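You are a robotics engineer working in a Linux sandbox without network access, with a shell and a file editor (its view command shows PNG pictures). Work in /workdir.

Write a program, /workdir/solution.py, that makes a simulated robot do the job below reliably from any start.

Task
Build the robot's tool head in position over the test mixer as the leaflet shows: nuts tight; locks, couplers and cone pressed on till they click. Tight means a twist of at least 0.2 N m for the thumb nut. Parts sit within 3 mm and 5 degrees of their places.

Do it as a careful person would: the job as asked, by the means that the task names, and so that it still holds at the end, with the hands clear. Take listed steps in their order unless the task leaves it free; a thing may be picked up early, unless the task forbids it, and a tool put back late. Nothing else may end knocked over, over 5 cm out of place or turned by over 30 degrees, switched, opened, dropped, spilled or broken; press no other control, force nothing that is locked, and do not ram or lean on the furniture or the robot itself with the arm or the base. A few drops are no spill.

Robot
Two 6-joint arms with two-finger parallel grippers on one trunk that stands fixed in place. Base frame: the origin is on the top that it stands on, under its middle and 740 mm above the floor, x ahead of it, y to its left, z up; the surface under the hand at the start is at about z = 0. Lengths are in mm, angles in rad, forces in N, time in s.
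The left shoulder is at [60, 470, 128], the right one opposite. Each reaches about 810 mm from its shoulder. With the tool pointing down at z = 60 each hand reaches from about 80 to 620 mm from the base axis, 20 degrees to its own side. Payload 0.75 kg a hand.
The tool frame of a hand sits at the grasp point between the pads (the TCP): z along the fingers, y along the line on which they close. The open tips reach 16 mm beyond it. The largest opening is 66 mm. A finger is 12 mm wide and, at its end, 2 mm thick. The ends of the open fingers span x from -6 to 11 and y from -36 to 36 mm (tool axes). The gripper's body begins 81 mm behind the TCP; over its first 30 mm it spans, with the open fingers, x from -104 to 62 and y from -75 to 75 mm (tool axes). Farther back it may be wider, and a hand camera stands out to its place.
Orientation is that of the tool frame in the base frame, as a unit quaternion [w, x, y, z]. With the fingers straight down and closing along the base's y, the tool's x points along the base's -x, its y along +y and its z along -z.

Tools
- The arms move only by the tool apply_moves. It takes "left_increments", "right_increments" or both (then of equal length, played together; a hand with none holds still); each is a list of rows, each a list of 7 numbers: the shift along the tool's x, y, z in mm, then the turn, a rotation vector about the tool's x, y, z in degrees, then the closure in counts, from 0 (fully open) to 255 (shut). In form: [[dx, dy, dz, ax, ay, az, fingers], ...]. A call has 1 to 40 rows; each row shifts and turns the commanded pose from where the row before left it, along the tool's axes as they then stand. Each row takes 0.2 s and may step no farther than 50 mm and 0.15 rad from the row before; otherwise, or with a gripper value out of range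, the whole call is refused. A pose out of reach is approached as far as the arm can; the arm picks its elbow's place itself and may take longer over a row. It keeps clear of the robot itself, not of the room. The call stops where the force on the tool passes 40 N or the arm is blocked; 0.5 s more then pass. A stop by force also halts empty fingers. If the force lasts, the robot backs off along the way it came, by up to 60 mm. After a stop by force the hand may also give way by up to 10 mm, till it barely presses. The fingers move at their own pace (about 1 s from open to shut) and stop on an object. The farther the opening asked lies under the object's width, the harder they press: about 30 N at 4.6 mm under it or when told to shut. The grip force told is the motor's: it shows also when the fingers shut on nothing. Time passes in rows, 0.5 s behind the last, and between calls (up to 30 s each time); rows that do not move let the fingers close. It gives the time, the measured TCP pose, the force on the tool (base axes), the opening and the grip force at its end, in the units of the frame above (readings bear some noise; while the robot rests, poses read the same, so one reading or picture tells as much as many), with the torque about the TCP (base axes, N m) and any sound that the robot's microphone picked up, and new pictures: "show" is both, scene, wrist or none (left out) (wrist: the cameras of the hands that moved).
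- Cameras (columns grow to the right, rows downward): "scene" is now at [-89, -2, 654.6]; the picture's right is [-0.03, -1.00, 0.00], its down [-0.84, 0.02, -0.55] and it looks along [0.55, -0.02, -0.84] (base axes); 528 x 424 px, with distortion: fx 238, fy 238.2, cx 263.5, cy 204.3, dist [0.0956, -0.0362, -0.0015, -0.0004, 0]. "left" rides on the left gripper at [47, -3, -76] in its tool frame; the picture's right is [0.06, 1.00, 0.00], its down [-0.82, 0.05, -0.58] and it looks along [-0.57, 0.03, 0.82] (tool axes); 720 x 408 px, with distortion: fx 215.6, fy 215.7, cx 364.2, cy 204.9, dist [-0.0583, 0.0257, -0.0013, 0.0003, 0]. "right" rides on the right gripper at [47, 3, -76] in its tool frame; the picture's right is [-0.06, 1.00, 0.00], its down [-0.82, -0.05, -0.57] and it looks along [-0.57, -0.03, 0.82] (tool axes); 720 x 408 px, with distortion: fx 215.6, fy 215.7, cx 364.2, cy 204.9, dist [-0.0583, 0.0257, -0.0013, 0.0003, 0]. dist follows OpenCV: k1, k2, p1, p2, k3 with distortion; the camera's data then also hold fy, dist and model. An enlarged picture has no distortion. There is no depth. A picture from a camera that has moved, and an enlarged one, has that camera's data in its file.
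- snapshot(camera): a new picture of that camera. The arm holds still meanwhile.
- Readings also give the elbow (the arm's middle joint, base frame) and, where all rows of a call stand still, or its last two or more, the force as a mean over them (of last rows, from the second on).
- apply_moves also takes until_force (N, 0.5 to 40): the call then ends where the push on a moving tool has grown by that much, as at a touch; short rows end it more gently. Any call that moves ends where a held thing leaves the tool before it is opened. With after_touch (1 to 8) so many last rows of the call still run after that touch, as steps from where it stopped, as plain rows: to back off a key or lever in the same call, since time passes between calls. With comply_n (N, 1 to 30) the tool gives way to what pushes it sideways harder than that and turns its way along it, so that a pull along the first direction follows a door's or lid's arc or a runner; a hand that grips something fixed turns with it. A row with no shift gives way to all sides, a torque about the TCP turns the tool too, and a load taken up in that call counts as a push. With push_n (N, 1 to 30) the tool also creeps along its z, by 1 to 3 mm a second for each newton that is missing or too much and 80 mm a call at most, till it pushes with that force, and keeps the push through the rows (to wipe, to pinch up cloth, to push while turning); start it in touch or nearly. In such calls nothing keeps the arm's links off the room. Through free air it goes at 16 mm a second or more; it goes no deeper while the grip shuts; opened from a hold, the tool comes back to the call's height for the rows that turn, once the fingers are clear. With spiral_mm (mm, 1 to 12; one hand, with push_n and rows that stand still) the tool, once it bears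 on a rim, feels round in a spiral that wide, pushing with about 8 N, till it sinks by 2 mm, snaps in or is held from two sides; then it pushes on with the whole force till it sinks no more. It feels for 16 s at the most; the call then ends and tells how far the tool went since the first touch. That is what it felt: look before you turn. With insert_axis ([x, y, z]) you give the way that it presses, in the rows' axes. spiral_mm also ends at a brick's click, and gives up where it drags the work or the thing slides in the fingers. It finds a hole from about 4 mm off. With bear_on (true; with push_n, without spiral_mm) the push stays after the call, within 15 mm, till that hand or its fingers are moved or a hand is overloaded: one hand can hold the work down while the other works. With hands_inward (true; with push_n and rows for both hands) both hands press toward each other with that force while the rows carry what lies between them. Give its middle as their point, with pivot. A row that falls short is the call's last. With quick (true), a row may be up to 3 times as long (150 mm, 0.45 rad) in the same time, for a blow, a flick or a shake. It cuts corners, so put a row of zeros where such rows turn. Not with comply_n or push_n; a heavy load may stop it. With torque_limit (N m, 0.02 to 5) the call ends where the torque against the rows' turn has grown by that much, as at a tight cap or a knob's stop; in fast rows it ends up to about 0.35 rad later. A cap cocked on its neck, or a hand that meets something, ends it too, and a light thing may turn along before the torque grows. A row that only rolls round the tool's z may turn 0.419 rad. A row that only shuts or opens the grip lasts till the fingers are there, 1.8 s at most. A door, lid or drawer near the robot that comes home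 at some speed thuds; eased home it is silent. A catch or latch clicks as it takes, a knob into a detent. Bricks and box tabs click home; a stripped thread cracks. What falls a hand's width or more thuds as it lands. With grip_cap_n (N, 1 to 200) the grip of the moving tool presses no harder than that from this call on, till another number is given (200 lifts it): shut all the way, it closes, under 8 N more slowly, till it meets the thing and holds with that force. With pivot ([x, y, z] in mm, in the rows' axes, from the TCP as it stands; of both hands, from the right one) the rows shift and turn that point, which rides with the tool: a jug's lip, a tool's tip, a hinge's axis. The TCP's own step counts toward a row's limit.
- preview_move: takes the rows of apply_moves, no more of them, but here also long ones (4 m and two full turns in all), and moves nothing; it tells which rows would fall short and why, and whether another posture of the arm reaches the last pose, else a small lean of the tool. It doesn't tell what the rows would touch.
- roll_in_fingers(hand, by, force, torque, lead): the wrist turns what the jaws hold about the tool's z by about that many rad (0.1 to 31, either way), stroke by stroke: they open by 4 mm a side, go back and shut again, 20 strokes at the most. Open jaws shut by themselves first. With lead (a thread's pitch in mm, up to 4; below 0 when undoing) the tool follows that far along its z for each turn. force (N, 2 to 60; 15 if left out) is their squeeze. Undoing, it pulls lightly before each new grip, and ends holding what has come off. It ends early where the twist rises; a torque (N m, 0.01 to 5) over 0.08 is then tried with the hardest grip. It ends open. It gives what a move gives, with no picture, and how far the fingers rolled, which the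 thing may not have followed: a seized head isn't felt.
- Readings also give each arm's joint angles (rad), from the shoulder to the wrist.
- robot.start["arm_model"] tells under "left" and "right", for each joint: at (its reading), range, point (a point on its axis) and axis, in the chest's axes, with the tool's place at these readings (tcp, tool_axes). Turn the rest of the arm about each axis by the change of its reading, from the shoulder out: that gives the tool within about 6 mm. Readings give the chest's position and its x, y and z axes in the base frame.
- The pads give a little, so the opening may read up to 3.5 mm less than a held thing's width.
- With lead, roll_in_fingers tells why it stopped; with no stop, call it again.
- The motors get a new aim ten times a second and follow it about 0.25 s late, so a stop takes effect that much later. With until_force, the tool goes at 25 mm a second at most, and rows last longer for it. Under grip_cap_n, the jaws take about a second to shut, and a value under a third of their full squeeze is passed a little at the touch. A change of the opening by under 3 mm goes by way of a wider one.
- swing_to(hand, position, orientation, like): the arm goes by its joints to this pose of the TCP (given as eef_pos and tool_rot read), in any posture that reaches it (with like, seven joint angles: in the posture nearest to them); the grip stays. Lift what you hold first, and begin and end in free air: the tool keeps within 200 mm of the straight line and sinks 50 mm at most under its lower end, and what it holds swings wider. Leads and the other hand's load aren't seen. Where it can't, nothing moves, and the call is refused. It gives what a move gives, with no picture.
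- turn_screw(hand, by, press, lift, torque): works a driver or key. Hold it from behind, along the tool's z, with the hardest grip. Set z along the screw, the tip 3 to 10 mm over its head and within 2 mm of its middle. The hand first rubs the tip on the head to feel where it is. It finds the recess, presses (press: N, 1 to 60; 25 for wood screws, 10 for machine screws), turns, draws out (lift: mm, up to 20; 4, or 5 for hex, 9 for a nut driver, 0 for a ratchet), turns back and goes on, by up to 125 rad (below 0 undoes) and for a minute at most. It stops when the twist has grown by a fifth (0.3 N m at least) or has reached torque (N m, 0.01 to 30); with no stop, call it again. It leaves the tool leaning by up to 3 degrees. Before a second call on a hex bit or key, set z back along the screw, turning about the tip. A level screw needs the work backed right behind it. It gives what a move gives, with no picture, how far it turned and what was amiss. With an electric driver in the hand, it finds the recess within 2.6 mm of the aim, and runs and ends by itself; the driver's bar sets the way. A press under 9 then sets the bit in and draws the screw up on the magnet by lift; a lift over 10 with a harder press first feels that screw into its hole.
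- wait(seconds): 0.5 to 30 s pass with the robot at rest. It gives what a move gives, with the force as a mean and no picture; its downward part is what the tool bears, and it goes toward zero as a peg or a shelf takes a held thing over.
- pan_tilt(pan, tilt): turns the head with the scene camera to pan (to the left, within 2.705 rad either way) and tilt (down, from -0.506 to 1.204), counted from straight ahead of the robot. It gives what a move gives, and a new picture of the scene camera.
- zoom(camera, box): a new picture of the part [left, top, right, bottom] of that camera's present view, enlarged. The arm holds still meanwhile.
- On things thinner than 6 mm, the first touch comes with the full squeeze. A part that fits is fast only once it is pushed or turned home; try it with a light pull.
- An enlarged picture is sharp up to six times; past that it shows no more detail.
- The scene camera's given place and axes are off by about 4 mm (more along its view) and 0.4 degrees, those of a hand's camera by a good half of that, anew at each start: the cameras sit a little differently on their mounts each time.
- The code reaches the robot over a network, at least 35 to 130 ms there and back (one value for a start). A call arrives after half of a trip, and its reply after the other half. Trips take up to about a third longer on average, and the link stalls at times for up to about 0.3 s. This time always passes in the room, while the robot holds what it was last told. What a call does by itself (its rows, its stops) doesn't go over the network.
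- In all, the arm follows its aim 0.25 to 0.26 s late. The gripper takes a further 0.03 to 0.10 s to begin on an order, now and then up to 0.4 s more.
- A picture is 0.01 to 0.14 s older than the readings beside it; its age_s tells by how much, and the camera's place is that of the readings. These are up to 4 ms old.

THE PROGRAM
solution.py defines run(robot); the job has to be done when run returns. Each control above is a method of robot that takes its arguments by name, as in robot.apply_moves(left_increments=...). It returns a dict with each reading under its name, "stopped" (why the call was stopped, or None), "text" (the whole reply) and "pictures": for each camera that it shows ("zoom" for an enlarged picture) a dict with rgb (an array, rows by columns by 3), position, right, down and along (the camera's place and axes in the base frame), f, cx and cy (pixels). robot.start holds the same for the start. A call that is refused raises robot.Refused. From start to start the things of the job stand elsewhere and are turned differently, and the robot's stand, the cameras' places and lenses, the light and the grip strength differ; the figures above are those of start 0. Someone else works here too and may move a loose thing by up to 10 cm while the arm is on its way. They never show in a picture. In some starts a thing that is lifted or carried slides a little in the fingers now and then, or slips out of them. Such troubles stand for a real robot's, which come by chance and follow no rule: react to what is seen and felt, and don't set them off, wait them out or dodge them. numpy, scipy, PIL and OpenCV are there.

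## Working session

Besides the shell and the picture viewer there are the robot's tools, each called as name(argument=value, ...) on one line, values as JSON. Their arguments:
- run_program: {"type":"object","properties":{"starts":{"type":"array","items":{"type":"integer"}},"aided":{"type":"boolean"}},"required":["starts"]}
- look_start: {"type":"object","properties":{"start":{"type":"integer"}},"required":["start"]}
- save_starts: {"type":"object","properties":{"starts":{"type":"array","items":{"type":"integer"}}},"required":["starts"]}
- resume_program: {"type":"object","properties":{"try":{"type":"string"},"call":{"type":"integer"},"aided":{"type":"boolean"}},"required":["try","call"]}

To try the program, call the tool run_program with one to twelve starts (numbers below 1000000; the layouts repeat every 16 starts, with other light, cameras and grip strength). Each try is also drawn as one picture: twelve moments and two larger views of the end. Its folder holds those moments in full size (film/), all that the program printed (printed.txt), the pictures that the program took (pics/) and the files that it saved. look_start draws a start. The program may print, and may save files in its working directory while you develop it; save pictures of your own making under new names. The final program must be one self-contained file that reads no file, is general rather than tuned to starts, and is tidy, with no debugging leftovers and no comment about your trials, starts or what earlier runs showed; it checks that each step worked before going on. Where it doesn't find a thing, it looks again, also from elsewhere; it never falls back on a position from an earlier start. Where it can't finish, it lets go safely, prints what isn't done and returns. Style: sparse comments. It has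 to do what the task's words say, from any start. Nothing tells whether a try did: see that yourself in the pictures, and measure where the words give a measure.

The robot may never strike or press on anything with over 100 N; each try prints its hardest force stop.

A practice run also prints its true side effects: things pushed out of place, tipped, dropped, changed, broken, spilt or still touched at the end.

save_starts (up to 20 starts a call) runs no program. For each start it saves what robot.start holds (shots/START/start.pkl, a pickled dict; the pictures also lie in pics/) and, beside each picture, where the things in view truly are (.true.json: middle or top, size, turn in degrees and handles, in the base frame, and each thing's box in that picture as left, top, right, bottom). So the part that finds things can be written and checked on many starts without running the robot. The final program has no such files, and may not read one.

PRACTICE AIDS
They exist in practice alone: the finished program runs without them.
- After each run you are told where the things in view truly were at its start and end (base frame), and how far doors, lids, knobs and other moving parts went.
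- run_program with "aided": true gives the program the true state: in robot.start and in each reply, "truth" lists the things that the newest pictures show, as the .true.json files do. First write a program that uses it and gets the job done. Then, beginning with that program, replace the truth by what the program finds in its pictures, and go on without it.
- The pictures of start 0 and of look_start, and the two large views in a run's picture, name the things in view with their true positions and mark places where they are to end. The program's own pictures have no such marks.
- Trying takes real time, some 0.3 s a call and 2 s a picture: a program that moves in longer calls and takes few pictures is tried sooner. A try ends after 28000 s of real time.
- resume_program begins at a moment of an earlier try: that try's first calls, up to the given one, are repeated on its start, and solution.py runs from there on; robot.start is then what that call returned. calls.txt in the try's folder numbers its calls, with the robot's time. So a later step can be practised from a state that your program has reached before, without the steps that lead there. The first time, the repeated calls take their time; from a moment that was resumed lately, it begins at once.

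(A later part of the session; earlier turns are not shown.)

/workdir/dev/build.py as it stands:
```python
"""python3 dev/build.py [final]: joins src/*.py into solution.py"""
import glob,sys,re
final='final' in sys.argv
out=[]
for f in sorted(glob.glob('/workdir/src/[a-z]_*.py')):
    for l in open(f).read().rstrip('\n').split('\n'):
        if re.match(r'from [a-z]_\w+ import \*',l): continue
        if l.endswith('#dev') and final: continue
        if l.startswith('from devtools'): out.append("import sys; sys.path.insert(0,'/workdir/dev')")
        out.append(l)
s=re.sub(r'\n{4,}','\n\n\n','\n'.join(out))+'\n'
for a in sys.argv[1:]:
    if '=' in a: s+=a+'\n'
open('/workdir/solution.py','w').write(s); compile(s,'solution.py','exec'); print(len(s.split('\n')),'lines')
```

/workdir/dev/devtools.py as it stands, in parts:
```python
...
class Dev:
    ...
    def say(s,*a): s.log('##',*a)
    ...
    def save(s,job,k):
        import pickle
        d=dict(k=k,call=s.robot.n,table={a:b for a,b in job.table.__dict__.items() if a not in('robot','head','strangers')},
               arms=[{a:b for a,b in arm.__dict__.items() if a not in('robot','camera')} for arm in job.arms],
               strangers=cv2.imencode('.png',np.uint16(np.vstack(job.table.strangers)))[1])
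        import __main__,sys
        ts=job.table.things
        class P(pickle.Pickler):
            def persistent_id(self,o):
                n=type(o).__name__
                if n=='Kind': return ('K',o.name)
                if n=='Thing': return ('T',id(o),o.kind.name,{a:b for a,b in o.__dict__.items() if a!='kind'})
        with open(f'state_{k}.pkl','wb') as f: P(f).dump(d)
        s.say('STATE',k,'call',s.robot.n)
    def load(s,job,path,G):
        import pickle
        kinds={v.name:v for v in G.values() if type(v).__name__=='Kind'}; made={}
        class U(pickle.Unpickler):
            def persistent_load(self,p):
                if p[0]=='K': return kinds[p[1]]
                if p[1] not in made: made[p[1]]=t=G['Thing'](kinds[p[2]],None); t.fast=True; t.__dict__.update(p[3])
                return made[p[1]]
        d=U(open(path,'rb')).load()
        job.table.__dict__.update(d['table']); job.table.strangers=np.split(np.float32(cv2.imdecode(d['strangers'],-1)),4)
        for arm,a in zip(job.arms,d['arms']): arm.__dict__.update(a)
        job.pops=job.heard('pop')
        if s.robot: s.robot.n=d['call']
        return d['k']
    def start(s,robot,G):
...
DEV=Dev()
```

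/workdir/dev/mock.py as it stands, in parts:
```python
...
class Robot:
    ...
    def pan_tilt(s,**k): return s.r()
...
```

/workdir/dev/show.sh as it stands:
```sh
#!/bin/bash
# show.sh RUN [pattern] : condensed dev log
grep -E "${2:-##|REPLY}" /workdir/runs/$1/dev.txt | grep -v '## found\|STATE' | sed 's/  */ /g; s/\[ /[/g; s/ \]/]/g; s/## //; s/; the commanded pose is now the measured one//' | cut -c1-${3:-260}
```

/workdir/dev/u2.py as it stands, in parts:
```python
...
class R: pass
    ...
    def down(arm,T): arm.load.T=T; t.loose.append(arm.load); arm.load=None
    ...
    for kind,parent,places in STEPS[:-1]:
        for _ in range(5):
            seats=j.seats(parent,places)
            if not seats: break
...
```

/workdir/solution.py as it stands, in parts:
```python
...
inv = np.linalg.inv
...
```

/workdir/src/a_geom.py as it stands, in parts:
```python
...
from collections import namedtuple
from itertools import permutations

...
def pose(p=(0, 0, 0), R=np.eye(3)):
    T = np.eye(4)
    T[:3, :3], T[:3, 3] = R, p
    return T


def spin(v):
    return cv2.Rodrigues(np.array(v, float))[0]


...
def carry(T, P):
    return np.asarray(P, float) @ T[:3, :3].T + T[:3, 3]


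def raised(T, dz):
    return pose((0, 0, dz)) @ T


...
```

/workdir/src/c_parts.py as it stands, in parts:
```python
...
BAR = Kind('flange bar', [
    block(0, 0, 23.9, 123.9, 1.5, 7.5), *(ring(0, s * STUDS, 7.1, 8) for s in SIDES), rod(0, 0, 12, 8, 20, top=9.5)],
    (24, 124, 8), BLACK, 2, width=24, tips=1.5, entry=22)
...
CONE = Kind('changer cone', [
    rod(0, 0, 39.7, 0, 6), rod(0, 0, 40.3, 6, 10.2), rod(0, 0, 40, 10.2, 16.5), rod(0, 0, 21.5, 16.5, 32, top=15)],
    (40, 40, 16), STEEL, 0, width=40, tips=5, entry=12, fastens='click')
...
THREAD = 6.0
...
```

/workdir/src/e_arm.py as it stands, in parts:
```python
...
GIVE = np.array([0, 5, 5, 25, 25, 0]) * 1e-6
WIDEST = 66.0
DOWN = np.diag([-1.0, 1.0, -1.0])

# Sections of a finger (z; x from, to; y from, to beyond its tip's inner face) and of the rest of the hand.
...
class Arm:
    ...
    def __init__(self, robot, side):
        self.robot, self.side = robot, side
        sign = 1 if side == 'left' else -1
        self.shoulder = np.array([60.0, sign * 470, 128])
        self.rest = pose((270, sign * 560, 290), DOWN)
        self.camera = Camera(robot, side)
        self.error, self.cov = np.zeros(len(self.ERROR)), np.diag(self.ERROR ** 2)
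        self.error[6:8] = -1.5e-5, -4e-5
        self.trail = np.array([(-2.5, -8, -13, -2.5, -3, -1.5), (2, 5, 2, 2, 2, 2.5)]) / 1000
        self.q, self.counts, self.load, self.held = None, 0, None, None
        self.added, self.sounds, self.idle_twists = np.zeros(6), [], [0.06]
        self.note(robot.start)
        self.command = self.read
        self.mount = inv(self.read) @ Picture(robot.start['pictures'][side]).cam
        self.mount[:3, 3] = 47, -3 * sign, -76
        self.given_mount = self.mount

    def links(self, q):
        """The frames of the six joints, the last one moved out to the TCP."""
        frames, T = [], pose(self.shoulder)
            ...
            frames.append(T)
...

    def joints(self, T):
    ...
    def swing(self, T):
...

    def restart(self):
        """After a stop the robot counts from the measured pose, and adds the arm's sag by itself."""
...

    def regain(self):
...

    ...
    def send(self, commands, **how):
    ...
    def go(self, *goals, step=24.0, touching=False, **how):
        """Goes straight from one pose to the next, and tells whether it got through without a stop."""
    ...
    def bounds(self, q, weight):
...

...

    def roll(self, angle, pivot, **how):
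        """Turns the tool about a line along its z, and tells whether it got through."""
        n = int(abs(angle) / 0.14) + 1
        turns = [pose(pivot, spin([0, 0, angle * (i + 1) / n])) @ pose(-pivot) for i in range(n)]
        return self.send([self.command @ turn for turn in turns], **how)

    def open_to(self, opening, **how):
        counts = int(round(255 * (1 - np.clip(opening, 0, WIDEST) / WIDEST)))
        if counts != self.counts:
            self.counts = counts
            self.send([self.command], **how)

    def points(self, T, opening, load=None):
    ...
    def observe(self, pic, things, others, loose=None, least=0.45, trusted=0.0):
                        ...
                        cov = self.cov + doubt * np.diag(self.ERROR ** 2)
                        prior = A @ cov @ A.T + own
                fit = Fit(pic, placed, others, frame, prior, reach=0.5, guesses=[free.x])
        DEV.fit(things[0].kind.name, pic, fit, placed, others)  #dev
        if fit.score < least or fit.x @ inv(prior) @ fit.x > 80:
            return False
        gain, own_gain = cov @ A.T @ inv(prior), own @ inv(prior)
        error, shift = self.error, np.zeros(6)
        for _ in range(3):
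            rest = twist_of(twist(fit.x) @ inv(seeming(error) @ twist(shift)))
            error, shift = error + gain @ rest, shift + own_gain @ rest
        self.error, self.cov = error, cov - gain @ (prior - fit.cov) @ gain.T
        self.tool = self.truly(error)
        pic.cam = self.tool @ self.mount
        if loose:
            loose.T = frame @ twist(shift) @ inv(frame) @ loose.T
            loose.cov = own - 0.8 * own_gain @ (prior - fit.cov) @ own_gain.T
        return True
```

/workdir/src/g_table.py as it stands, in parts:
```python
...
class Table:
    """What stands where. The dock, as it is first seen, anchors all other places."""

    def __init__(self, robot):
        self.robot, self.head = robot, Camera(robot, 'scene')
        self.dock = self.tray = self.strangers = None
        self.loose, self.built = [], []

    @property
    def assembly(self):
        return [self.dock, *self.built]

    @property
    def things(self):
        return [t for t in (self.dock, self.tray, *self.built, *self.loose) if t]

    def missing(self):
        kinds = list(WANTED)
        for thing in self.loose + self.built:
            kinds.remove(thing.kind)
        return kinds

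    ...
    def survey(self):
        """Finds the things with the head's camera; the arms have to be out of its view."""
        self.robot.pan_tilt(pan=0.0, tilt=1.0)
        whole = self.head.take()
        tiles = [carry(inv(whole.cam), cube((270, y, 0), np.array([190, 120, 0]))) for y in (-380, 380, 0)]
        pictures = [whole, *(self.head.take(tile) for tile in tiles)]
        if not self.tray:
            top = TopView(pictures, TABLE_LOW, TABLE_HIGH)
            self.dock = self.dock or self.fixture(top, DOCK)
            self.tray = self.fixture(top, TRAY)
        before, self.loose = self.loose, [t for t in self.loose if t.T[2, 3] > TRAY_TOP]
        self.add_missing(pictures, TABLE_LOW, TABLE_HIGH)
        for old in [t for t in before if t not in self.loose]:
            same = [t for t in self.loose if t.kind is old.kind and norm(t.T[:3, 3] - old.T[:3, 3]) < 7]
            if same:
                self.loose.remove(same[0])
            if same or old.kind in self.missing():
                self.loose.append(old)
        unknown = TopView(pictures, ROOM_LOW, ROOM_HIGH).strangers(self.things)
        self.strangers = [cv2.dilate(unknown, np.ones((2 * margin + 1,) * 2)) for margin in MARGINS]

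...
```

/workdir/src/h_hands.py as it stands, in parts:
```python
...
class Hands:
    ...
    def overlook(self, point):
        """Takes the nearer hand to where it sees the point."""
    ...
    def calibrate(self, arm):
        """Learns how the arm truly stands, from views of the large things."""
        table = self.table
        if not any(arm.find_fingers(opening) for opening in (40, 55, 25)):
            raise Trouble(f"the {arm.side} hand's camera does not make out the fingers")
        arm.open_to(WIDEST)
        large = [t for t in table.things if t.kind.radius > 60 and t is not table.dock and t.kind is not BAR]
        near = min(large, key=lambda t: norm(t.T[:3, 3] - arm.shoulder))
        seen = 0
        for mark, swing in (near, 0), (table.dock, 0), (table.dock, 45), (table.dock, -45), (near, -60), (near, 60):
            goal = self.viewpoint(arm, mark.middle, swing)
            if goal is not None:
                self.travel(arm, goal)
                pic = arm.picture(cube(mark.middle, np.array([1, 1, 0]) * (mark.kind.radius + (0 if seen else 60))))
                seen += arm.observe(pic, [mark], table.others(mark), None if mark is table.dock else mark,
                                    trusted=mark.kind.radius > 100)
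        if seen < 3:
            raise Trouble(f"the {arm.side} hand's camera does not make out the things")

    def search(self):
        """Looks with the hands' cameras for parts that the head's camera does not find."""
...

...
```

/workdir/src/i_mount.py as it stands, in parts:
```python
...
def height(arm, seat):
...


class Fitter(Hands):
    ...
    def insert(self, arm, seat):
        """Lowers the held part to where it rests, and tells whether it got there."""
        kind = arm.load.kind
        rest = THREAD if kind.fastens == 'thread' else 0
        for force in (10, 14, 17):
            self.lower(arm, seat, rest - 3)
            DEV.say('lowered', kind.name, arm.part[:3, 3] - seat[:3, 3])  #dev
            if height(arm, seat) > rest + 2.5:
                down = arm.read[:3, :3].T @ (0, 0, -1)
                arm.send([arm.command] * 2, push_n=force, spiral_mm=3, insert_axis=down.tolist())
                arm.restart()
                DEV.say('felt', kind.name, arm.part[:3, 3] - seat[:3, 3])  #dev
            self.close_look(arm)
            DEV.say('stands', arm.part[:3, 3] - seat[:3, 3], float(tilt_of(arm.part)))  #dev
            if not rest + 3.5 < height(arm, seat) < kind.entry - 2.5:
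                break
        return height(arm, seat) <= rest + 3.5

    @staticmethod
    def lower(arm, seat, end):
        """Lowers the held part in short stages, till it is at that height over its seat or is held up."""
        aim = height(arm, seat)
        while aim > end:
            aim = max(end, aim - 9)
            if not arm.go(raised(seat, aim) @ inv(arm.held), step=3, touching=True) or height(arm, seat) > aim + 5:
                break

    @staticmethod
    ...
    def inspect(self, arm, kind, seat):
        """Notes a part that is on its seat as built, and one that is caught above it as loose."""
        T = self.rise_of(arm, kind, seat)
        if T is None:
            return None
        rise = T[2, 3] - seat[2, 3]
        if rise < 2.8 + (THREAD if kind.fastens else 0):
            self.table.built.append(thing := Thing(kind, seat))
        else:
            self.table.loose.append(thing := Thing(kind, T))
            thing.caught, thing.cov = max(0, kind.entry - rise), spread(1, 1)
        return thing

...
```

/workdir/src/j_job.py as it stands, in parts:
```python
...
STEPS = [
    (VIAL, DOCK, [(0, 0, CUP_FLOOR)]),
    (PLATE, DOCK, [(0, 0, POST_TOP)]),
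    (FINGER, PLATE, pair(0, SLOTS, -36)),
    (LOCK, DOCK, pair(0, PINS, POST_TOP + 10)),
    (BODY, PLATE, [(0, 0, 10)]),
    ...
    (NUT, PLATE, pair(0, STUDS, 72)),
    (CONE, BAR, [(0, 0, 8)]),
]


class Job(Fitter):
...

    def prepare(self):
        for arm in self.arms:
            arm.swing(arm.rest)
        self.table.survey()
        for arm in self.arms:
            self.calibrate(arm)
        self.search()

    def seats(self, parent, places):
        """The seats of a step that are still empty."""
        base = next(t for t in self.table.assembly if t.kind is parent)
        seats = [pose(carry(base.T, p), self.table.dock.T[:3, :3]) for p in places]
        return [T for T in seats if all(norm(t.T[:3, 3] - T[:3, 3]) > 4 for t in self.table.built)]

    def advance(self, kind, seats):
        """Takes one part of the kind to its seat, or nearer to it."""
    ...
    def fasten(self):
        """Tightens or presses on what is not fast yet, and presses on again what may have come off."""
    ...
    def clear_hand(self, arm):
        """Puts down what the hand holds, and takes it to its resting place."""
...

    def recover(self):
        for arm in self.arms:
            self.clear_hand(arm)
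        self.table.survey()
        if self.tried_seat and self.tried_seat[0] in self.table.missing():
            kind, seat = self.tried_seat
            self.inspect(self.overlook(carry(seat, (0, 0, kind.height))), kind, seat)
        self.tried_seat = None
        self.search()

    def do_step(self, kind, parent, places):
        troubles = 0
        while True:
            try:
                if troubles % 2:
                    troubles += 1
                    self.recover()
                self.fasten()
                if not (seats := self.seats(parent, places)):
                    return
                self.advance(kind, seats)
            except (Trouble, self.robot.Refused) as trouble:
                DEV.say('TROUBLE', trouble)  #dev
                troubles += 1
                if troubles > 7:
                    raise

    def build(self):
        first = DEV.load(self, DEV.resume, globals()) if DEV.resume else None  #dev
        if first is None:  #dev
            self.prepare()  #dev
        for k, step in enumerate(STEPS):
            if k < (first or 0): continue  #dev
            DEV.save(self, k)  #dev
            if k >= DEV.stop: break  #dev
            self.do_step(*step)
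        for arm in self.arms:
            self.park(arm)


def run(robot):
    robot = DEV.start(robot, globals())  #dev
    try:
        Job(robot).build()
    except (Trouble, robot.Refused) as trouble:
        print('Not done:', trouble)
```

```bash
cd /workdir; python3 - <<'E'
import re
p='src/e_arm.py'; s=open(p).read()
old=s[s.index("    def roll(self, angle, pivot, **how):"):s.index("    def open_to(")]
new='''    def roll(self, angle, pivot, **how):
        """Turns the tool about a line along its z, and tells whether it got through.

        Shoulder and elbow hang meanwhile, or their friction would pull on what the hand screws down.
        """
        q = self.joints(self.command)
        q[1:3] = (self.q + [1 - HANG, HANG] @ self.bounds(self.q, 0) - self.added)[1:3]
        n = int(abs(angle) / 0.14) + 1
        turns = [pose(pivot, spin([0, 0, angle * i / n])) @ pose(-pivot) for i in range(n + 1)]
        return self.send([self.links(q)[5] @ turn for turn in turns], **how)

'''
s=s.replace(old,new).replace("WIDEST = 66.0\n","WIDEST = 66.0\nHANG = 0.8\n")
open(p,'w').write(s)
p='src/i_mount.py'; s=open(p).read()
old=s[s.index("        aim = height(arm, seat)\n"):s.index("    @staticmethod\n    def withdraw")]
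new='''        aim = before = height(arm, seat)
        while True:
            now = height(arm, seat)
            if now < aim + 5 and aim > end:
                aim = max(end, aim - 9)
            elif now < aim + 5 or now > before - 1.5:
                return
            before = now
            if not arm.go(raised(seat, aim) @ inv(arm.held), step=3, touching=True):
                return

'''
s=s.replace(old,new)
s=s.replace("                arm.restart()\n","                arm.restart()\n                arm.regain()\n")
s=s.replace("        for _ in range(3):\n            self.line_up","        for _ in range(5):\n            self.line_up")
s=s.replace("if rise < 2.8 + (THREAD","if rise < 3.2 + (THREAD")
open(p,'w').write(s)
E
python3 dev/build.py STOP=10 RESUME="'/workdir/runs/028_start0/state_9.pkl'" HANG=0.0
```

```text
1750 lines
```

resume_program(try="028_start0", call=456)

```text
start 0: the program ran to its end; ended at 1573 s after 375 calls; force stops 1, the hardest at 40 N; side effects: none; picture: runs/029_start0/film.png
truly, at the start (base frame, mm): setting vial middle [157.0, 101.0, 31.0], turned -98.0 degrees; carrier plate middle [370.0, 206.0, 43.0], turned -95.0 degrees; gripper finger middle [265.0, -235.0, 35.0], turned -90.0 degrees; gripper finger middle [265.0, -290.0, 35.0], turned -90.0 degrees; gripper body middle [264.0, 251.0, 17.0], turned -95.0 degrees; finger sensor middle [325.0, -235.0, 23.0], turned -90.0 degrees; spacer sleeve middle [162.0, 383.0, 10.0], turned -127.0 degrees; finger sensor middle [325.0, -290.0, 23.0], turned -90.0 degrees; spacer sleeve middle [387.0, 334.0, 10.0], turned -66.0 degrees; flange bar middle [459.0, 194.0, 10.0], turned -88.0 degrees; air coupler middle [265.0, -355.0, 26.0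], turned -90.0 degrees; thumb nut middle [231.0, -458.0, 7.0], turned -99.0 degrees; dock lock middle [417.0, -146.0, 9.0], turned -73.0 degrees; air coupler middle [325.0, -355.0, 26.0], turned -90.0 degrees; thumb nut middle [323.0, -507.0, 7.0], turned -100.0 degrees; dock lock middle [415.0, -317.0, 9.0], turned -114.0 degrees
truly, at the end (base frame, mm): setting vial middle [291.0, -49.0, 47.0], turned -83.0 degrees; carrier plate middle [290.0, -50.0, 137.0], turned -90.0 degrees; gripper finger middle [290.0, -26.0, 87.0], turned -90.0 degrees; gripper finger middle [290.0, -74.0, 87.0], turned -90.0 degrees; gripper body middle [291.0, -49.0, 121.0], turned -90.0 degrees; finger sensor middle [312.0, -69.0, 141.0], turned -72.0 degrees; spacer sleeve middle [291.0, -98.0, 148.0], turned -141.0 degrees; finger sensor middle [313.0, -29.0, 141.0], turned -29.0 degrees; spacer sleeve middle [291.0, -3.0, 148.0], turned -148.0 degrees; flange bar middle [290.0, -49.0, 168.0], turned -90.0 degrees; air coupler middle [269.0, -69.0, 144.0], turned -29.0 degrees; thumb nut middle [290.0, -98.0, 173.0], turned -62.0 degrees; dock lock middle [290.0, -132.0, 113.0], turned -59.0 degrees; air coupler middle [269.0, -30.0, 145.0], turned -74.0 degrees; thumb nut middle [290.0, -2.0, 175.0], turned 55.0 degrees; dock lock middle [290.0, 32.0, 114.0], turned -9.0 degrees
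Not done: the thumb nut is not fast
```

```bash
cd /workdir; dev/show.sh 029_start0 '##|REPLY' 130
```

```text
[456] carry thumb nut right 1.03 [228.4 -450.3 -0.] [287.4 -93.6 166.] lean 0.00
[464] gripped thumb nut 25.40
[473] lowered thumb nut [-0.5 0.2 6.1]
[474] stands [-0.3 -0.1 6.] 0.12
[478] checked thumb nut 0.71 [-0.1 -0.3 5.9]
[480] checked thumb nut 0.71 [-0.7 -0.8 6.7]
[483] twist 25.40 5.78 0.68 0.04 [0.1 2.3 -0.5]
[488] twist 25.60 5.56 0.67 0.06 [-1.4 1.6 -1.4]
[493] twist 26.00 5.34 0.67 0.07 [-1.3 1.5 0.8]
[498] twist 25.20 5.12 0.67 0.04 [-0.4 1.7 0.3]
[503] twist 25.80 4.90 0.67 0.02 [-0.7 1.5 0.7]
[508] twist 25.90 4.68 0.68 -0.01 [-1.7 1.1 -0.3]
[513] twist 25.50 4.46 0.67 0.02 [-1.5 1.2 0.6]
[518] twist 25.80 4.24 0.67 0.06 [-0.8 1.4 -0.1]
[523] twist 25.60 4.02 0.67 0.09 [0.7 2.3 1.3]
[528] twist 25.20 3.80 0.68 0.03 [-1.3 1.7 0.7]
[533] twist 26.00 3.58 0.67 0.03 [-1.6 1.2 -0.6]
[538] twist 25.50 3.37 0.67 0.04 [-1.7 1. -0.1]
[543] twist 25.50 3.15 0.67 0.01 [0.3 1.8 -1.4]
[548] twist 25.90 2.93 0.68 0.04 [-1.2 1.2 0.1]
[553] twist 25.10 2.71 0.67 0.06 [-0.5 1.5 -1.2]
[558] twist 25.70 2.49 0.67 0.04 [-1.3 1.2 -0.6]
[563] twist 25.70 2.27 0.67 0.08 [-0.7 1.5 1.2]
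[568] twist 25.50 2.05 0.67 0.05 [-1. 1.4 -0.2]
[573] twist 25.60 1.83 0.68 0.07 [-0.8 1.3 -0.5]
[578] twist 25.90 1.61 0.68 0.02 [-1.8 1.1 -1.4]
[583] twist 25.30 1.39 0.68 0.04 [-0.9 1.4 -1.1]
[589] twist 26.00 1.17 0.68 0.04 [-0.3 1.5 -0.9]
[595] twist 25.80 0.95 0.68 0.06 [-0.8 1.6 -1.4]
[600] twist 25.30 0.73 0.67 0.04 [-1.4 1.1 -0.1]
[605] twist 25.70 0.51 0.68 0.07 [-2.1 1.2 0.4]
[610] twist 25.50 0.29 0.68 0.08 [-0.3 1.6 -0.6]
[615] twist 25.80 0.16 0.11 0.08 [-0.6 0.8 1.5]
[616] twist 25.70 0.14 0.23 0.05 [-0.6 1. 1.5]
[617] twist 25.70 0.12 0.35 0.04 [-0.5 1.1 1.5]
[618] twist 25.70 0.10 0.47 0.04 [-0.4 1.3 1.7]
[619] twist 25.70 0.09 0.58 0.02 [-0.1 1.4 1.6]
[620] twist 25.70 0.07 0.70 0.06 [-0.1 1.6 1.7]
[625] twist 25.70 0.05 -0.60 0.05 [0. 0.2 0.2]
[626] twist 25.70 0.03 -0.48 0.11 [-0.1 0.3 0.2]
[627] twist 25.70 0.01 -0.37 0.12 [-0.2 0.4 0.2]
[628] twist 25.70 -0.01 -0.25 0.13 [-0.4 0.5 0.3]
[629] twist 25.70 -0.03 -0.13 0.15 [-0.2 0.9 0.3]
[630] twist 25.30 -0.04 -0.00 0.10 [0. 1.1 0.5]
[631] twist 25.40 -0.06 0.11 0.18 [0. 1.2 0.9]
[632] twist 25.40 -0.08 0.22 0.31 [0.1 1.4 1.]
[633] twist 25.40 -0.09 0.28 0.28 [0. 1.4 1.2]
[634] twist 25.50 -0.10 0.31 0.31 [0.1 1.5 1.3]
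[637] checked thumb nut 0.75 [-0.7 -1.1 1.2]
[637] carry thumb nut right 5.90 [319.3 -498.8 -0.] [287.3 2.4 166.] lean 0.00
[643] gripped thumb nut 25.50
[652] lowered thumb nut [0.2 0.2 6.7]
[653] stands [-0.3 0.1 6.6] 0.47
[657] checked thumb nut 0.70 [-0.4 0.2 6.6]
[659] checked thumb nut 0.79 [-0.2 -1.1 6.1]
[662] twist 25.10 5.78 0.68 0.03 [-0.9 0.5 3.]
[665] checked thumb nut 0.81 [-0.4 -1.2 5.9]
[665] TROUBLE the thumb nut is not fast
[675] checked thumb nut 0.80 [-0.3 -1. 6.3]
[678] twist 26.00 4.73 0.68 0.07 [-0.8 1. -2.]
[683] twist 25.30 4.51 0.68 0.05 [-2.5 -0.1 -1.6]
[688] twist 25.80 4.29 0.68 0.03 [1. 2.2 0.6]
[694] twist 25.90 4.07 0.68 0.06 [-0. 1.7 2.1]
[700] twist 25.20 3.85 0.69 0.06 [-1.2 1.6 1.6]
[706] twist 25.50 3.63 0.68 0.05 [-0.8 1.5 0.4]
[712] twist 25.90 3.41 0.68 0.03 [-1.4 1.5 1.2]
[717] twist 25.40 3.19 0.68 0.00 [-1.1 1.4 -1.]
[724] twist 25.80 2.97 0.68 0.09 [-0.9 1.5 1.9]
[729] twist 25.00 2.75 0.68 0.01 [-3. 0.9 1.]
[734] twist 25.80 2.53 0.68 0.04 [-1.6 1.2 0.3]
[739] twist 25.80 2.31 0.68 0.03 [-1.4 1.3 2.6]
[744] twist 25.40 2.09 0.68 0.08 [-0.5 2. -2.7]
[749] twist 25.80 1.87 0.68 0.06 [0.3 1.8 1.2]
[754] twist 25.10 1.65 0.68 0.00 [-1.3 1.3 2.2]
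[759] twist 25.70 1.43 0.68 0.04 [-1.6 0.9 0.2]
[764] twist 25.80 1.21 0.68 0.02 [-0.7 1.7 -0.3]
[769] REPLY stopped in row 9 (right hand): the force on the tool passed its limit at 40 N (the readings are from after the stop)
[769] twist 25.20 1.09 0.08 -0.07 [-0.9 0.2 0.6]
[772] checked thumb nut 0.78 [0.1 -0.6 1.4]
[772] TROUBLE the thumb nut is not fast
[783] checked thumb nut 0.74 [0.1 -0.6 1.7]
[786] REPLY heard: pop, pop
[786] twist 25.90 0.16 0.58 0.06 [0.7 0.9 0.]
[787] twist 26.00 0.14 0.69 0.07 [0.7 -0.2 2.]
[790] checked thumb nut 0.76 [-0.2 -1. 2.1]
[790] TROUBLE the thumb nut is not fast
[800] checked thumb nut 0.78 [-0.1 -0.9 2.]
[803] twist 25.20 0.13 -0.59 0.03 [0.3 -0.1 2.2]
[804] twist 25.20 0.11 -0.47 0.06 [0.5 -0.2 2.6]
[805] twist 25.20 0.09 -0.35 0.04 [0.4 0.1 2.9]
[806] twist 25.20 0.07 -0.23 0.04 [0.5 -0.5 4.]
[809] checked thumb nut 0.80 [0. -0.9 1.6]
[809] TROUBLE the thumb nut is not fast
[819] checked thumb nut 0.78 [0. -0.9 1.7]
[824] twist 25.30 0.05 -0.59 0.05 [0.1 -0.2 4.2]
[825] twist 25.30 0.03 -0.47 0.06 [0.2 0.2 3.9]
[826] twist 25.30 0.01 -0.35 0.04 [0. 0.2 4.1]
[827] twist 25.30 -0.01 -0.23 0.05 [-0.1 -0.6 5.7]
[828] twist 25.30 -0.03 -0.11 0.06 [0.3 -2.2 8.3]
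[831] checked thumb nut 0.77 [-0.2 -0.9 1.2]
[831] TROUBLE the thumb nut is not fast
```

```bash
cd /workdir; python3 dev/build.py STOP=10 RESUME="'/workdir/runs/028_start0/state_9.pkl'"
```

```text
1749 lines
```

resume_program(try="028_start0", call=456)

```text
start 0: the program ran to its end; ended at 1538 s after 345 calls; force stops 0; side effects: none; picture: runs/030_start0/film.png
truly, at the start (base frame, mm): setting vial middle [157.0, 101.0, 31.0], turned -98.0 degrees; carrier plate middle [370.0, 206.0, 43.0], turned -95.0 degrees; gripper finger middle [265.0, -235.0, 35.0], turned -90.0 degrees; gripper finger middle [265.0, -290.0, 35.0], turned -90.0 degrees; gripper body middle [264.0, 251.0, 17.0], turned -95.0 degrees; finger sensor middle [325.0, -235.0, 23.0], turned -90.0 degrees; spacer sleeve middle [162.0, 383.0, 10.0], turned -127.0 degrees; finger sensor middle [325.0, -290.0, 23.0], turned -90.0 degrees; spacer sleeve middle [387.0, 334.0, 10.0], turned -66.0 degrees; flange bar middle [459.0, 194.0, 10.0], turned -88.0 degrees; air coupler middle [265.0, -355.0, 26.0], turned -90.0 degrees; thumb nut middle [231.0, -458.0, 7.0], turned -99.0 degrees; dock lock middle [417.0, -146.0, 9.0], turned -73.0 degrees; air coupler middle [325.0, -355.0, 26.0], turned -90.0 degrees; thumb nut middle [323.0, -507.0, 7.0], turned -100.0 degrees; dock lock middle [415.0, -317.0, 9.0], turned -114.0 degrees
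truly, at the end (base frame, mm): setting vial middle [291.0, -49.0, 47.0], turned -83.0 degrees; carrier plate middle [290.0, -50.0, 137.0], turned -90.0 degrees; gripper body middle [290.0, -50.0, 121.0], turned -90.0 degrees; finger sensor middle [311.0, -70.0, 140.0], turned -72.0 degrees; spacer sleeve middle [290.0, -99.0, 148.0], turned -142.0 degrees; finger sensor middle [312.0, -30.0, 140.0], turned -29.0 degrees; spacer sleeve middle [291.0, -3.0, 148.0], turned -149.0 degrees; flange bar middle [290.0, -50.0, 168.0], turned -91.0 degrees; air coupler middle [269.0, -70.0, 144.0], turned -29.0 degrees; thumb nut middle [290.0, -98.0, 173.0], turned -68.0 degrees; dock lock middle [290.0, -132.0, 113.0], turned -59.0 degrees; air coupler middle [269.0, -30.0, 145.0], turned -76.0 degrees; thumb nut middle [290.0, -2.0, 173.0], turned -173.0 degrees; dock lock middle [290.0, 32.0, 113.0], turned -9.0 degrees; changer cone middle [383.0, -428.0, 16.0], turned -117.0 degrees; tool head leaflet middle [587.0, -425.0, 133.0], turned -79.0 degrees
```

```bash
cd /workdir; dev/show.sh 030_start0 '##|REPLY' 130 | tail -62; grep -c went runs/030_start0/dev.txt
```

```text
[602] twist 26.10 0.29 0.69 0.04 [-0.1 1.1 -1.2]
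[607] twist 25.60 0.16 0.08 0.04 [-0.6 0.5 -0.4]
[608] twist 25.60 0.14 0.20 0.05 [-0.5 0.6 -0.5]
[609] twist 25.60 0.12 0.32 0.04 [-0.3 0.6 -0.5]
[610] twist 25.60 0.10 0.44 0.06 [-0.2 0.8 -0.5]
[611] twist 25.60 0.09 0.56 0.08 [-0.1 0.9 -0.6]
[612] twist 25.60 0.07 0.68 0.06 [-0.2 1.2 -0.6]
[617] twist 25.30 0.05 -0.60 0.10 [-0.3 -0.1 -0.4]
[618] twist 25.30 0.03 -0.48 0.15 [-0.7 -0. -0.4]
[619] twist 25.30 0.01 -0.37 0.21 [-0.9 0.1 -0.4]
[620] twist 25.30 -0.00 -0.26 0.28 [-1. 0.2 -0.5]
[621] twist 25.40 -0.02 -0.14 0.34 [-1. 0.3 -0.5]
[622] twist 25.40 -0.03 -0.09 0.40 [-1.1 0.2 -0.5]
[625] checked thumb nut 0.73 [-0.9 -1. 1.]
[625] carry thumb nut right 5.34 [319.3 -498.8 -0.] [287.3 2.4 166.] lean 0.00
[632] gripped thumb nut 25.20
[640] lowered thumb nut [-0.2 -0.1 6.7]
[641] stands [-0.2 -0.3 6.6] 0.33
[645] checked thumb nut 0.72 [-0.3 0. 6.4]
[647] checked thumb nut 0.78 [-0.2 -0.8 5.5]
[650] twist 25.00 5.78 0.68 0.03 [-0.7 1. -0.1]
[657] twist 25.70 5.56 0.69 0.09 [-1.3 1.1 -3.4]
[662] twist 25.40 5.34 0.68 0.01 [-1.1 1.1 0.6]
[667] twist 25.60 5.12 0.68 0.06 [-0.8 1. 0.2]
[672] twist 26.20 4.90 0.68 0.04 [-0.7 1.6 -1.]
[677] twist 25.50 4.68 0.68 0.03 [-1.6 0.6 -0.2]
[682] twist 25.40 4.46 0.68 0.04 [-2.1 0.7 -0.1]
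[687] twist 25.80 4.24 0.68 0.07 [-0.8 1.4 0.8]
[692] twist 25.40 4.02 0.68 0.05 [-1.4 1.4 -0.3]
[697] twist 25.90 3.80 0.68 0.02 [-1.1 1.2 -0.2]
[702] twist 25.80 3.58 0.68 0.04 [-1.3 1.1 -0.6]
[707] twist 25.30 3.36 0.68 0.03 [-0.9 1.1 0.7]
[711] twist 25.90 3.14 0.70 0.07 [-0.4 1.6 -0.3]
[716] twist 25.80 2.92 0.68 0.04 [-1. 1.8 -0.5]
[721] twist 25.20 2.70 0.68 0.05 [-0.9 1.8 -0.2]
[725] twist 25.90 2.48 0.70 0.07 [-0.8 2.1 -0.5]
[731] twist 25.70 2.26 0.69 0.05 [-2.4 1.4 0.7]
[736] twist 24.90 2.04 0.68 0.03 [-2.8 1.5 1.]
[741] twist 25.90 1.82 0.69 0.01 [-1.8 1.6 -0.7]
[746] twist 25.60 1.60 0.68 0.04 [-1.6 1.8 0.3]
[751] twist 25.30 1.38 0.68 0.05 [-1.8 1.9 -0.7]
[756] twist 25.80 1.16 0.68 0.07 [-2.1 1.6 1.1]
[760] twist 25.50 0.94 0.70 0.05 [-2.3 1.5 0.]
[765] twist 25.20 0.72 0.68 0.06 [-1.8 1. -1.6]
[770] twist 26.10 0.50 0.68 0.03 [-1.3 1.1 -0.6]
[775] twist 25.90 0.28 0.68 0.09 [-0.1 1.4 0.5]
[779] twist 25.40 0.16 0.05 0.05 [-0.4 1.2 0.7]
[780] twist 25.40 0.14 0.16 0.08 [-0.4 1.3 0.7]
[781] twist 25.40 0.12 0.28 0.07 [-0.4 1.3 0.6]
[782] twist 25.40 0.10 0.40 0.11 [-0.2 1.6 0.3]
[783] twist 25.40 0.09 0.52 0.10 [-0.1 1.6 0.3]
[784] twist 25.40 0.07 0.64 0.10 [-0. 1.8 0.2]
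[789] twist 26.20 0.05 -0.59 0.13 [-0.2 0.2 -1.1]
[790] twist 26.20 0.03 -0.48 0.11 [-0.3 0.2 -1.2]
[791] twist 26.20 0.01 -0.36 0.13 [-0.4 0.4 -1.4]
[792] twist 26.20 -0.01 -0.24 0.15 [-0.7 -0.1 -1.4]
[793] twist 25.50 -0.03 -0.11 0.06 [-0.7 0.8 -1.9]
[794] twist 25.10 -0.04 -0.01 0.20 [-1.2 -0. -2.2]
[795] twist 25.10 -0.06 0.10 0.27 [-1.2 0.2 -2.4]
[796] twist 25.20 -0.08 0.22 0.36 [-1.4 0.3 -2.4]
[797] twist 25.20 -0.09 0.27 0.40 [-1.4 0.4 -2.4]
[800] checked thumb nut 0.78 [-0.3 -0.7 -0.4]
79
```

```bash
cd /workdir; grep -h "cand gripper body" runs/02[2-8]_start*/dev.txt | sed 's/  */ /g' | head -60; ls shots | wc -l; ls dev
```

```text
[7] cand gripper body [260.9 253.8] -4.96 0.84 0.81 1.00
[7] cand gripper body [261. 253.8] 175.04 0.84 0.76 1.00
[7] cand gripper body [146.1 141.3] 12.92 0.86 0.85 1.00
[7] cand gripper body [146.2 141.4] -167.10 0.86 0.79 1.00
[7] cand gripper body [138.3 106.1] 13.04 0.84 0.85 1.00
[7] cand gripper body [138.5 106.2] -166.99 0.84 0.77 1.00
[7] cand gripper body [150.4 197.8] -15.18 0.85 0.79 1.00
[7] cand gripper body [150.5 197.8] 164.84 0.85 0.71 1.00
[253] cand gripper body [105.8 -6.4] -2.50 0.86 0.78 1.00
[253] cand gripper body [105.8 -6.4] 177.50 0.86 0.71 1.00
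[7] cand gripper body [261. 253.9] -4.91 0.84 0.81 1.00
[7] cand gripper body [261.1 253.8] 175.08 0.84 0.76 1.00
[7] cand gripper body [ 550.2 -224.8] -78.99 0.89 0.23 0.54
[7] cand gripper body [ 550.5 -224.3] 101.40 0.89 0.21 0.54
[7] cand gripper body [166. 188.5] 7.86 0.85 0.81 1.00
[7] cand gripper body [166.1 188.5] -172.15 0.85 0.73 1.00
[72] cand gripper body [166. 188.5] 7.87 0.85 0.82 1.00
[72] cand gripper body [166.1 188.5] -172.14 0.85 0.74 1.00
[7] cand gripper body [138.4 106.1] 13.13 0.84 0.84 1.00
[7] cand gripper body [138.6 106.3] -166.91 0.84 0.77 1.00
[7] cand gripper body [113.9 193.7] -16.40 0.87 0.80 1.00
[7] cand gripper body [113.9 193.6] 163.63 0.87 0.71 1.00
[7] cand gripper body [211.7 145.7] 10.82 0.84 0.83 1.00
[7] cand gripper body [211.8 145.9] -169.17 0.84 0.76 1.00
[7] cand gripper body [118.3 50.7] -19.43 0.86 0.79 1.00
[7] cand gripper body [118.4 50.7] 160.56 0.86 0.70 1.00
16
__pycache__
arm0.py
ba.py
build.py
cal.py
cams.pkl
devtools.py
dims2.py
dims3.py
draw.py
fitlib.py
geo0.py
geo1.py
j1.py
j2.py
kin.py
m.png
m2.png
m3.png
mock.py
mont.py
o1.txt
o2.txt
rec.py
show.sh
span.sh
t1.py
t10.py
t2.py
t3.py
t4.py
t5.py
t6.py
t7.py
t8.py
t9.py
truth.py
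u1.py
u2.py
views9.pkl
vis.py
```

```bash
cd /workdir; python3 - <<'E'
p='src/j_job.py'; s=open(p).read()
old=s[s.index("    def do_step(self"):]
new='''    def do_step(self, kind, parent, places):
        self.fasten()
        while seats := self.seats(parent, places):
            self.advance(kind, seats)
            self.fasten()

    def persist(self, action, *args):
        """Tries an action again and again, each time with empty hands and after a new look."""
        for attempt in range(ATTEMPTS):
            try:
                if attempt:
                    self.recover()
                return action(*args)
            except (Trouble, self.robot.Refused) as trouble:
                DEV.say('TROUBLE', trouble)  #dev
                if attempt == ATTEMPTS - 1:
                    raise

    def build(self):
        first = DEV.load(self, DEV.resume, globals()) if DEV.resume else None  #dev
        if first is not None: self.prepare = lambda: None  #dev
        self.persist(self.prepare)
        for step in STEPS:
            if STEPS.index(step) < (first or 0): continue  #dev
            DEV.save(self, STEPS.index(step))  #dev
            if STEPS.index(step) >= DEV.stop: break  #dev
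            self.persist(self.do_step, *step)

    def leave(self):
        for arm in self.arms * 2:
            with suppress(Trouble, self.robot.Refused):
                self.clear_hand(arm)

    def undone(self):
        done = [t.kind for t in self.table.built if t.fast]
        return [f'{len(places) - done.count(kind)} {kind.name}' for kind, _, places in STEPS
                if done.count(kind) < len(places)]


def run(robot):
    robot = DEV.start(robot, globals())  #dev
    job = Job(robot)
    try:
        job.build()
    except (Trouble, robot.Refused) as trouble:
        print(f'Stopped because {trouble}. Not mounted or not fast:', ', '.join(job.undone()) or 'nothing')
    job.leave()
'''
s=s.replace(old,new)
s=s.replace('''    (CONE, BAR, [(0, 0, 8)]),
]
''','''    (CONE, BAR, [(0, 0, 8)]),
]
ATTEMPTS = 7
''')
old=s[s.index("    def prepare(self):"):s.index("    def seats(")]
new='''    def prepare(self):
        if not self.table.surveyed:
            for arm in self.arms:
                arm.swing(arm.rest)
            self.table.survey()
        for arm in self.arms:
            if not arm.calibrated:
                self.calibrate(arm)
        self.search()

'''
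s=s.replace(old,new)
old=s[s.index("    def recover(self):"):s.index("    def do_step(")]
new='''    def recover(self):
        if not self.table.surveyed:
            return
        for arm in self.arms:
            self.clear_hand(arm)
        self.table.survey()
        if self.tried_seat and self.tried_seat[0] in self.table.missing():
            kind, seat = self.tried_seat
            if arm := self.overlook(carry(seat, (0, 0, kind.height))):
                self.inspect(arm, kind, seat)
        self.tried_seat = None
        if all(arm.calibrated for arm in self.arms):
            self.search()

'''
s=s.replace(old,new)
open(p,'w').write(s)

p='src/a_geom.py'; s=open(p).read()
s=s.replace("from itertools import permutations","from contextlib import suppress\nfrom itertools import cycle, permutations")
open(p,'w').write(s)

p='src/g_table.py'; s=open(p).read()
s=s.replace("        self.loose, self.built = [], []\n","        self.loose, self.built = [], []\n        self.gazes = cycle([(0.0, 1.0), (0.12, 1.08), (-0.12, 0.92)])\n")
s=s.replace('''    @property
    def assembly(self):''','''    @property
    def surveyed(self):
        return self.strangers is not None

    @property
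    def assembly(self):''')
s=s.replace("        self.robot.pan_tilt(pan=0.0, tilt=1.0)\n","        pan, tilt = next(self.gazes) if not self.surveyed else self.gaze\n")
open(p,'w').write(s)
E
grep -n "gaze" src/g_table.py
```

```text
24:        self.gazes = cycle([(0.0, 1.0), (0.12, 1.08), (-0.12, 0.92)])
68:        pan, tilt = next(self.gazes) if not self.surveyed else self.gaze
```

```bash
cd /workdir; python3 - <<'E'
p='src/g_table.py'; s=open(p).read()
s=s.replace("        pan, tilt = next(self.gazes) if not self.surveyed else self.gaze\n","        pan, tilt = next(self.gazes)\n        self.robot.pan_tilt(pan=pan, tilt=tilt)\n")
s=s.replace("cycle([(0.0, 1.0), (0.12, 1.08), (-0.12, 0.92)])","cycle([(0.0, 1.0), (0.08, 1.05), (-0.08, 0.95)])")
open(p,'w').write(s)
p='src/e_arm.py'; s=open(p).read()
s=s.replace("        self.q, self.counts, self.load, self.held = None, 0, None, None\n","        self.q, self.counts, self.load, self.held, self.calibrated = None, 0, None, None, False\n")
open(p,'w').write(s)
p='src/h_hands.py'; s=open(p).read()
s=s.replace("""does not make out the things")
""","""does not make out the things")
        arm.calibrated = True
""")
open(p,'w').write(s)
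p='dev/devtools.py'; s=open(p).read()
s=s.replace("for arm,a in zip(job.arms,d['arms']): arm.__dict__.update(a)","for arm,a in zip(job.arms,d['arms']): arm.__dict__.update(a); arm.calibrated=True")
s=s.replace("not in('robot','head','strangers')","not in('robot','head','strangers','gazes')")
open(p,'w').write(s)
E
python3 dev/build.py final && cp solution.py /tmp/final_try.py && python3 -m pyflakes solution.py; grep -n "DEV\|#dev" solution.py; python3 dev/build.py; export MALLOC_TRIM_THRESHOLD_=1000000000 MALLOC_MMAP_THRESHOLD_=1000000000; sed -n 1,200p dev/mock.py | head -80
```

```text
1741 lines
1773 lines
"""python3 dev/mock.py LAYOUT: runs solution.py against an ideal robot without vision, to catch plain errors."""
import os; os.environ['OMP_NUM_THREADS']=os.environ['OPENBLAS_NUM_THREADS']='1'
import sys,os,time,numpy as np,cv2; sys.path[:0]=['/workdir/dev']
import rec
from truth import truth
from scipy.spatial.transform import Rotation
G={}; exec(compile(open('/workdir/solution.py').read(),'solution.py','exec'),G); globals().update({k:v for k,v in G.items() if k[0]!='_'})
G['RESUME']=None; G['STOP']=99
KN=dict(dock=DOCK,tray=TRAY,vial=VIAL,plate=PLATE,finger=FINGER,lock=LOCK,body=BODY,sensor=SENSOR,coupler=COUPLER,sleeve=SLEEVE,bar=BAR,nut=NUT,cone=CONE)
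S=int(sys.argv[1]); L=[(KN[n],pose((x,y,TRAY_TOP-KN[n].sunk if KN[n].sunk else 0),about_z(yaw))) for n,x,y,z,yaw in truth(S)]+[(CONE,pose((150,-250,0)))]
def find(self,kind,known,within,foot=0):
    return next((T for k,T in L if k is kind and not any(norm(t.T[:3,3]-T[:3,3])<5 for t in known)),None)
TopView.find=find; TopView.strangers=lambda s,k:np.zeros(s.mask.shape,np.float32)
def fit(s,pic,things,others,frame,prior,**k):
    s.pic,s.frame,s.stiffness=pic,frame,inv(prior); s.x=np.zeros(6); s.score=.9; s.count=200; s.cov=inv(inv(prior)+inv(spread(.3,.2))); s.move=np.eye(4)
Fit.__init__=fit
class Robot:
    class Refused(Exception): pass
    def __init__(s):
        s.start=rec.load('/workdir/runs/011_start0')[0][2]; s.start['pictures']={c:rec.rgb(p) for c,p in s.start['pictures'].items()}
        s.T={h:pose((320,y,263),DOWN) for h,y in(('left',140),('right',-150))}; s.w=dict(left=66.,right=66.); s.t=0; s.n=0; s.pics=0; s.job=None
    q={}; add=dict(left=0,right=0)
    def step(s,h):
        a=next(a for a in s.job.arms if a.side==h); c=a.joints(s.T[h])+s.add[h]; lo,hi=a.bounds(s.q.get(h,c),a.weight); s.q[h]=np.clip(s.q.get(h,c),c-hi,c-lo)
    def r(s,text=''):
        s.n+=1; d=dict(stopped=None,text=text,clock=s.t,pictures={})
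        for h,T in s.T.items():
            a=next(a for a in s.job.arms if a.side==h); s.step(h); T=a.links(s.q[h])[5]
            x,y,z,w=Rotation.from_matrix(T[:3,:3]).as_quat()
            d.update({h+'_eef_pos':T[:3,3],h+'_tool_rot':[w,x,y,z],h+'_gripper_width':s.w[h],h+'_wrist_force':[0,0,0],h+'_wrist_torque':[0,0,0],h+'_finger_force':0})
        return d
    def swing_to(s,hand,position,orientation):
        w,x,y,z=orientation; s.T[hand]=pose(position,Rotation.from_quat([x,y,z,w]).as_matrix()); s.t+=2; s.add[hand]=0; return s.r()
    def stop(s,h):
        a=next(a for a in s.job.arms if a.side==h); s.T[h]=a.links(s.q[h])[5]; s.add[h]=a.bounds(s.q[h],0).mean(0)
    def pan_tilt(s,**k): return s.r()
    def wait(s,seconds): s.t+=seconds; return s.r()
    def zoom(s,camera,box):
        s.pics+=1; p=dict(s.start['pictures'][camera])
        for a in s.job.arms:
            if a.side==camera: C=a.read@a.given_mount; p.update(position=C[:3,3],right=C[:3,0],down=C[:3,1],along=C[:3,2])
        return dict(pictures=dict(zoom=p))
    def roll_in_fingers(s,hand,**k): s.t+=30; s.w[hand]=34; s.stop(hand); return s.r('the twist rose to 0.3 N m, tight')
    def apply_moves(s,**k):
        h='left' if 'left_increments' in k else 'right'; rows=k[h+'_increments']; assert 1<=len(rows)<=40
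        for r in rows:
            assert norm(r[:3])<=50 and np.radians(norm(r[3:6]))<=(0.419 if abs(r[3])+abs(r[4])<1e-9 else 0.15),r
            s.T[h]=s.T[h]@twist(np.r_[r[:3],np.radians(r[3:6])]); s.t+=.2; s.step(h)
        s.t+=.6; w=66*(1-r[6]/255)
        if w<1:
            a=next(a for a in s.job.arms if a.side==h)
            w=a.load.kind.width-1 if a.load else min(s.job.table.loose+s.job.table.built,key=lambda t:norm(carry(t.T,(0,0,t.kind.tips))-s.T[h][:3,3])).kind.width-1
        s.w[h]=w
        if k.get('push_n'): s.stop(h)
        r=s.r('heard: snap' if np.random.rand()<.3 else 'heard: pop' if np.random.rand()<.01 else '')
        if k.get('torque_limit'): r['stopped']='torque'; s.stop(h)
        return r
os.makedirs('/tmp/mock',exist_ok=True); os.chdir('/tmp/mock')
R=Robot(); init=Job.__init__
def ji(s,robot): init(s,robot); R.job=s
Job.__init__=ji
t0=time.time(); G['run'](R); print('done',len(R.job.table.built),'built; sim',round(R.t),'s',R.n,'calls',R.pics,'pics; cpu',round(time.time()-t0))
python3.13: No module named pyflakes
```

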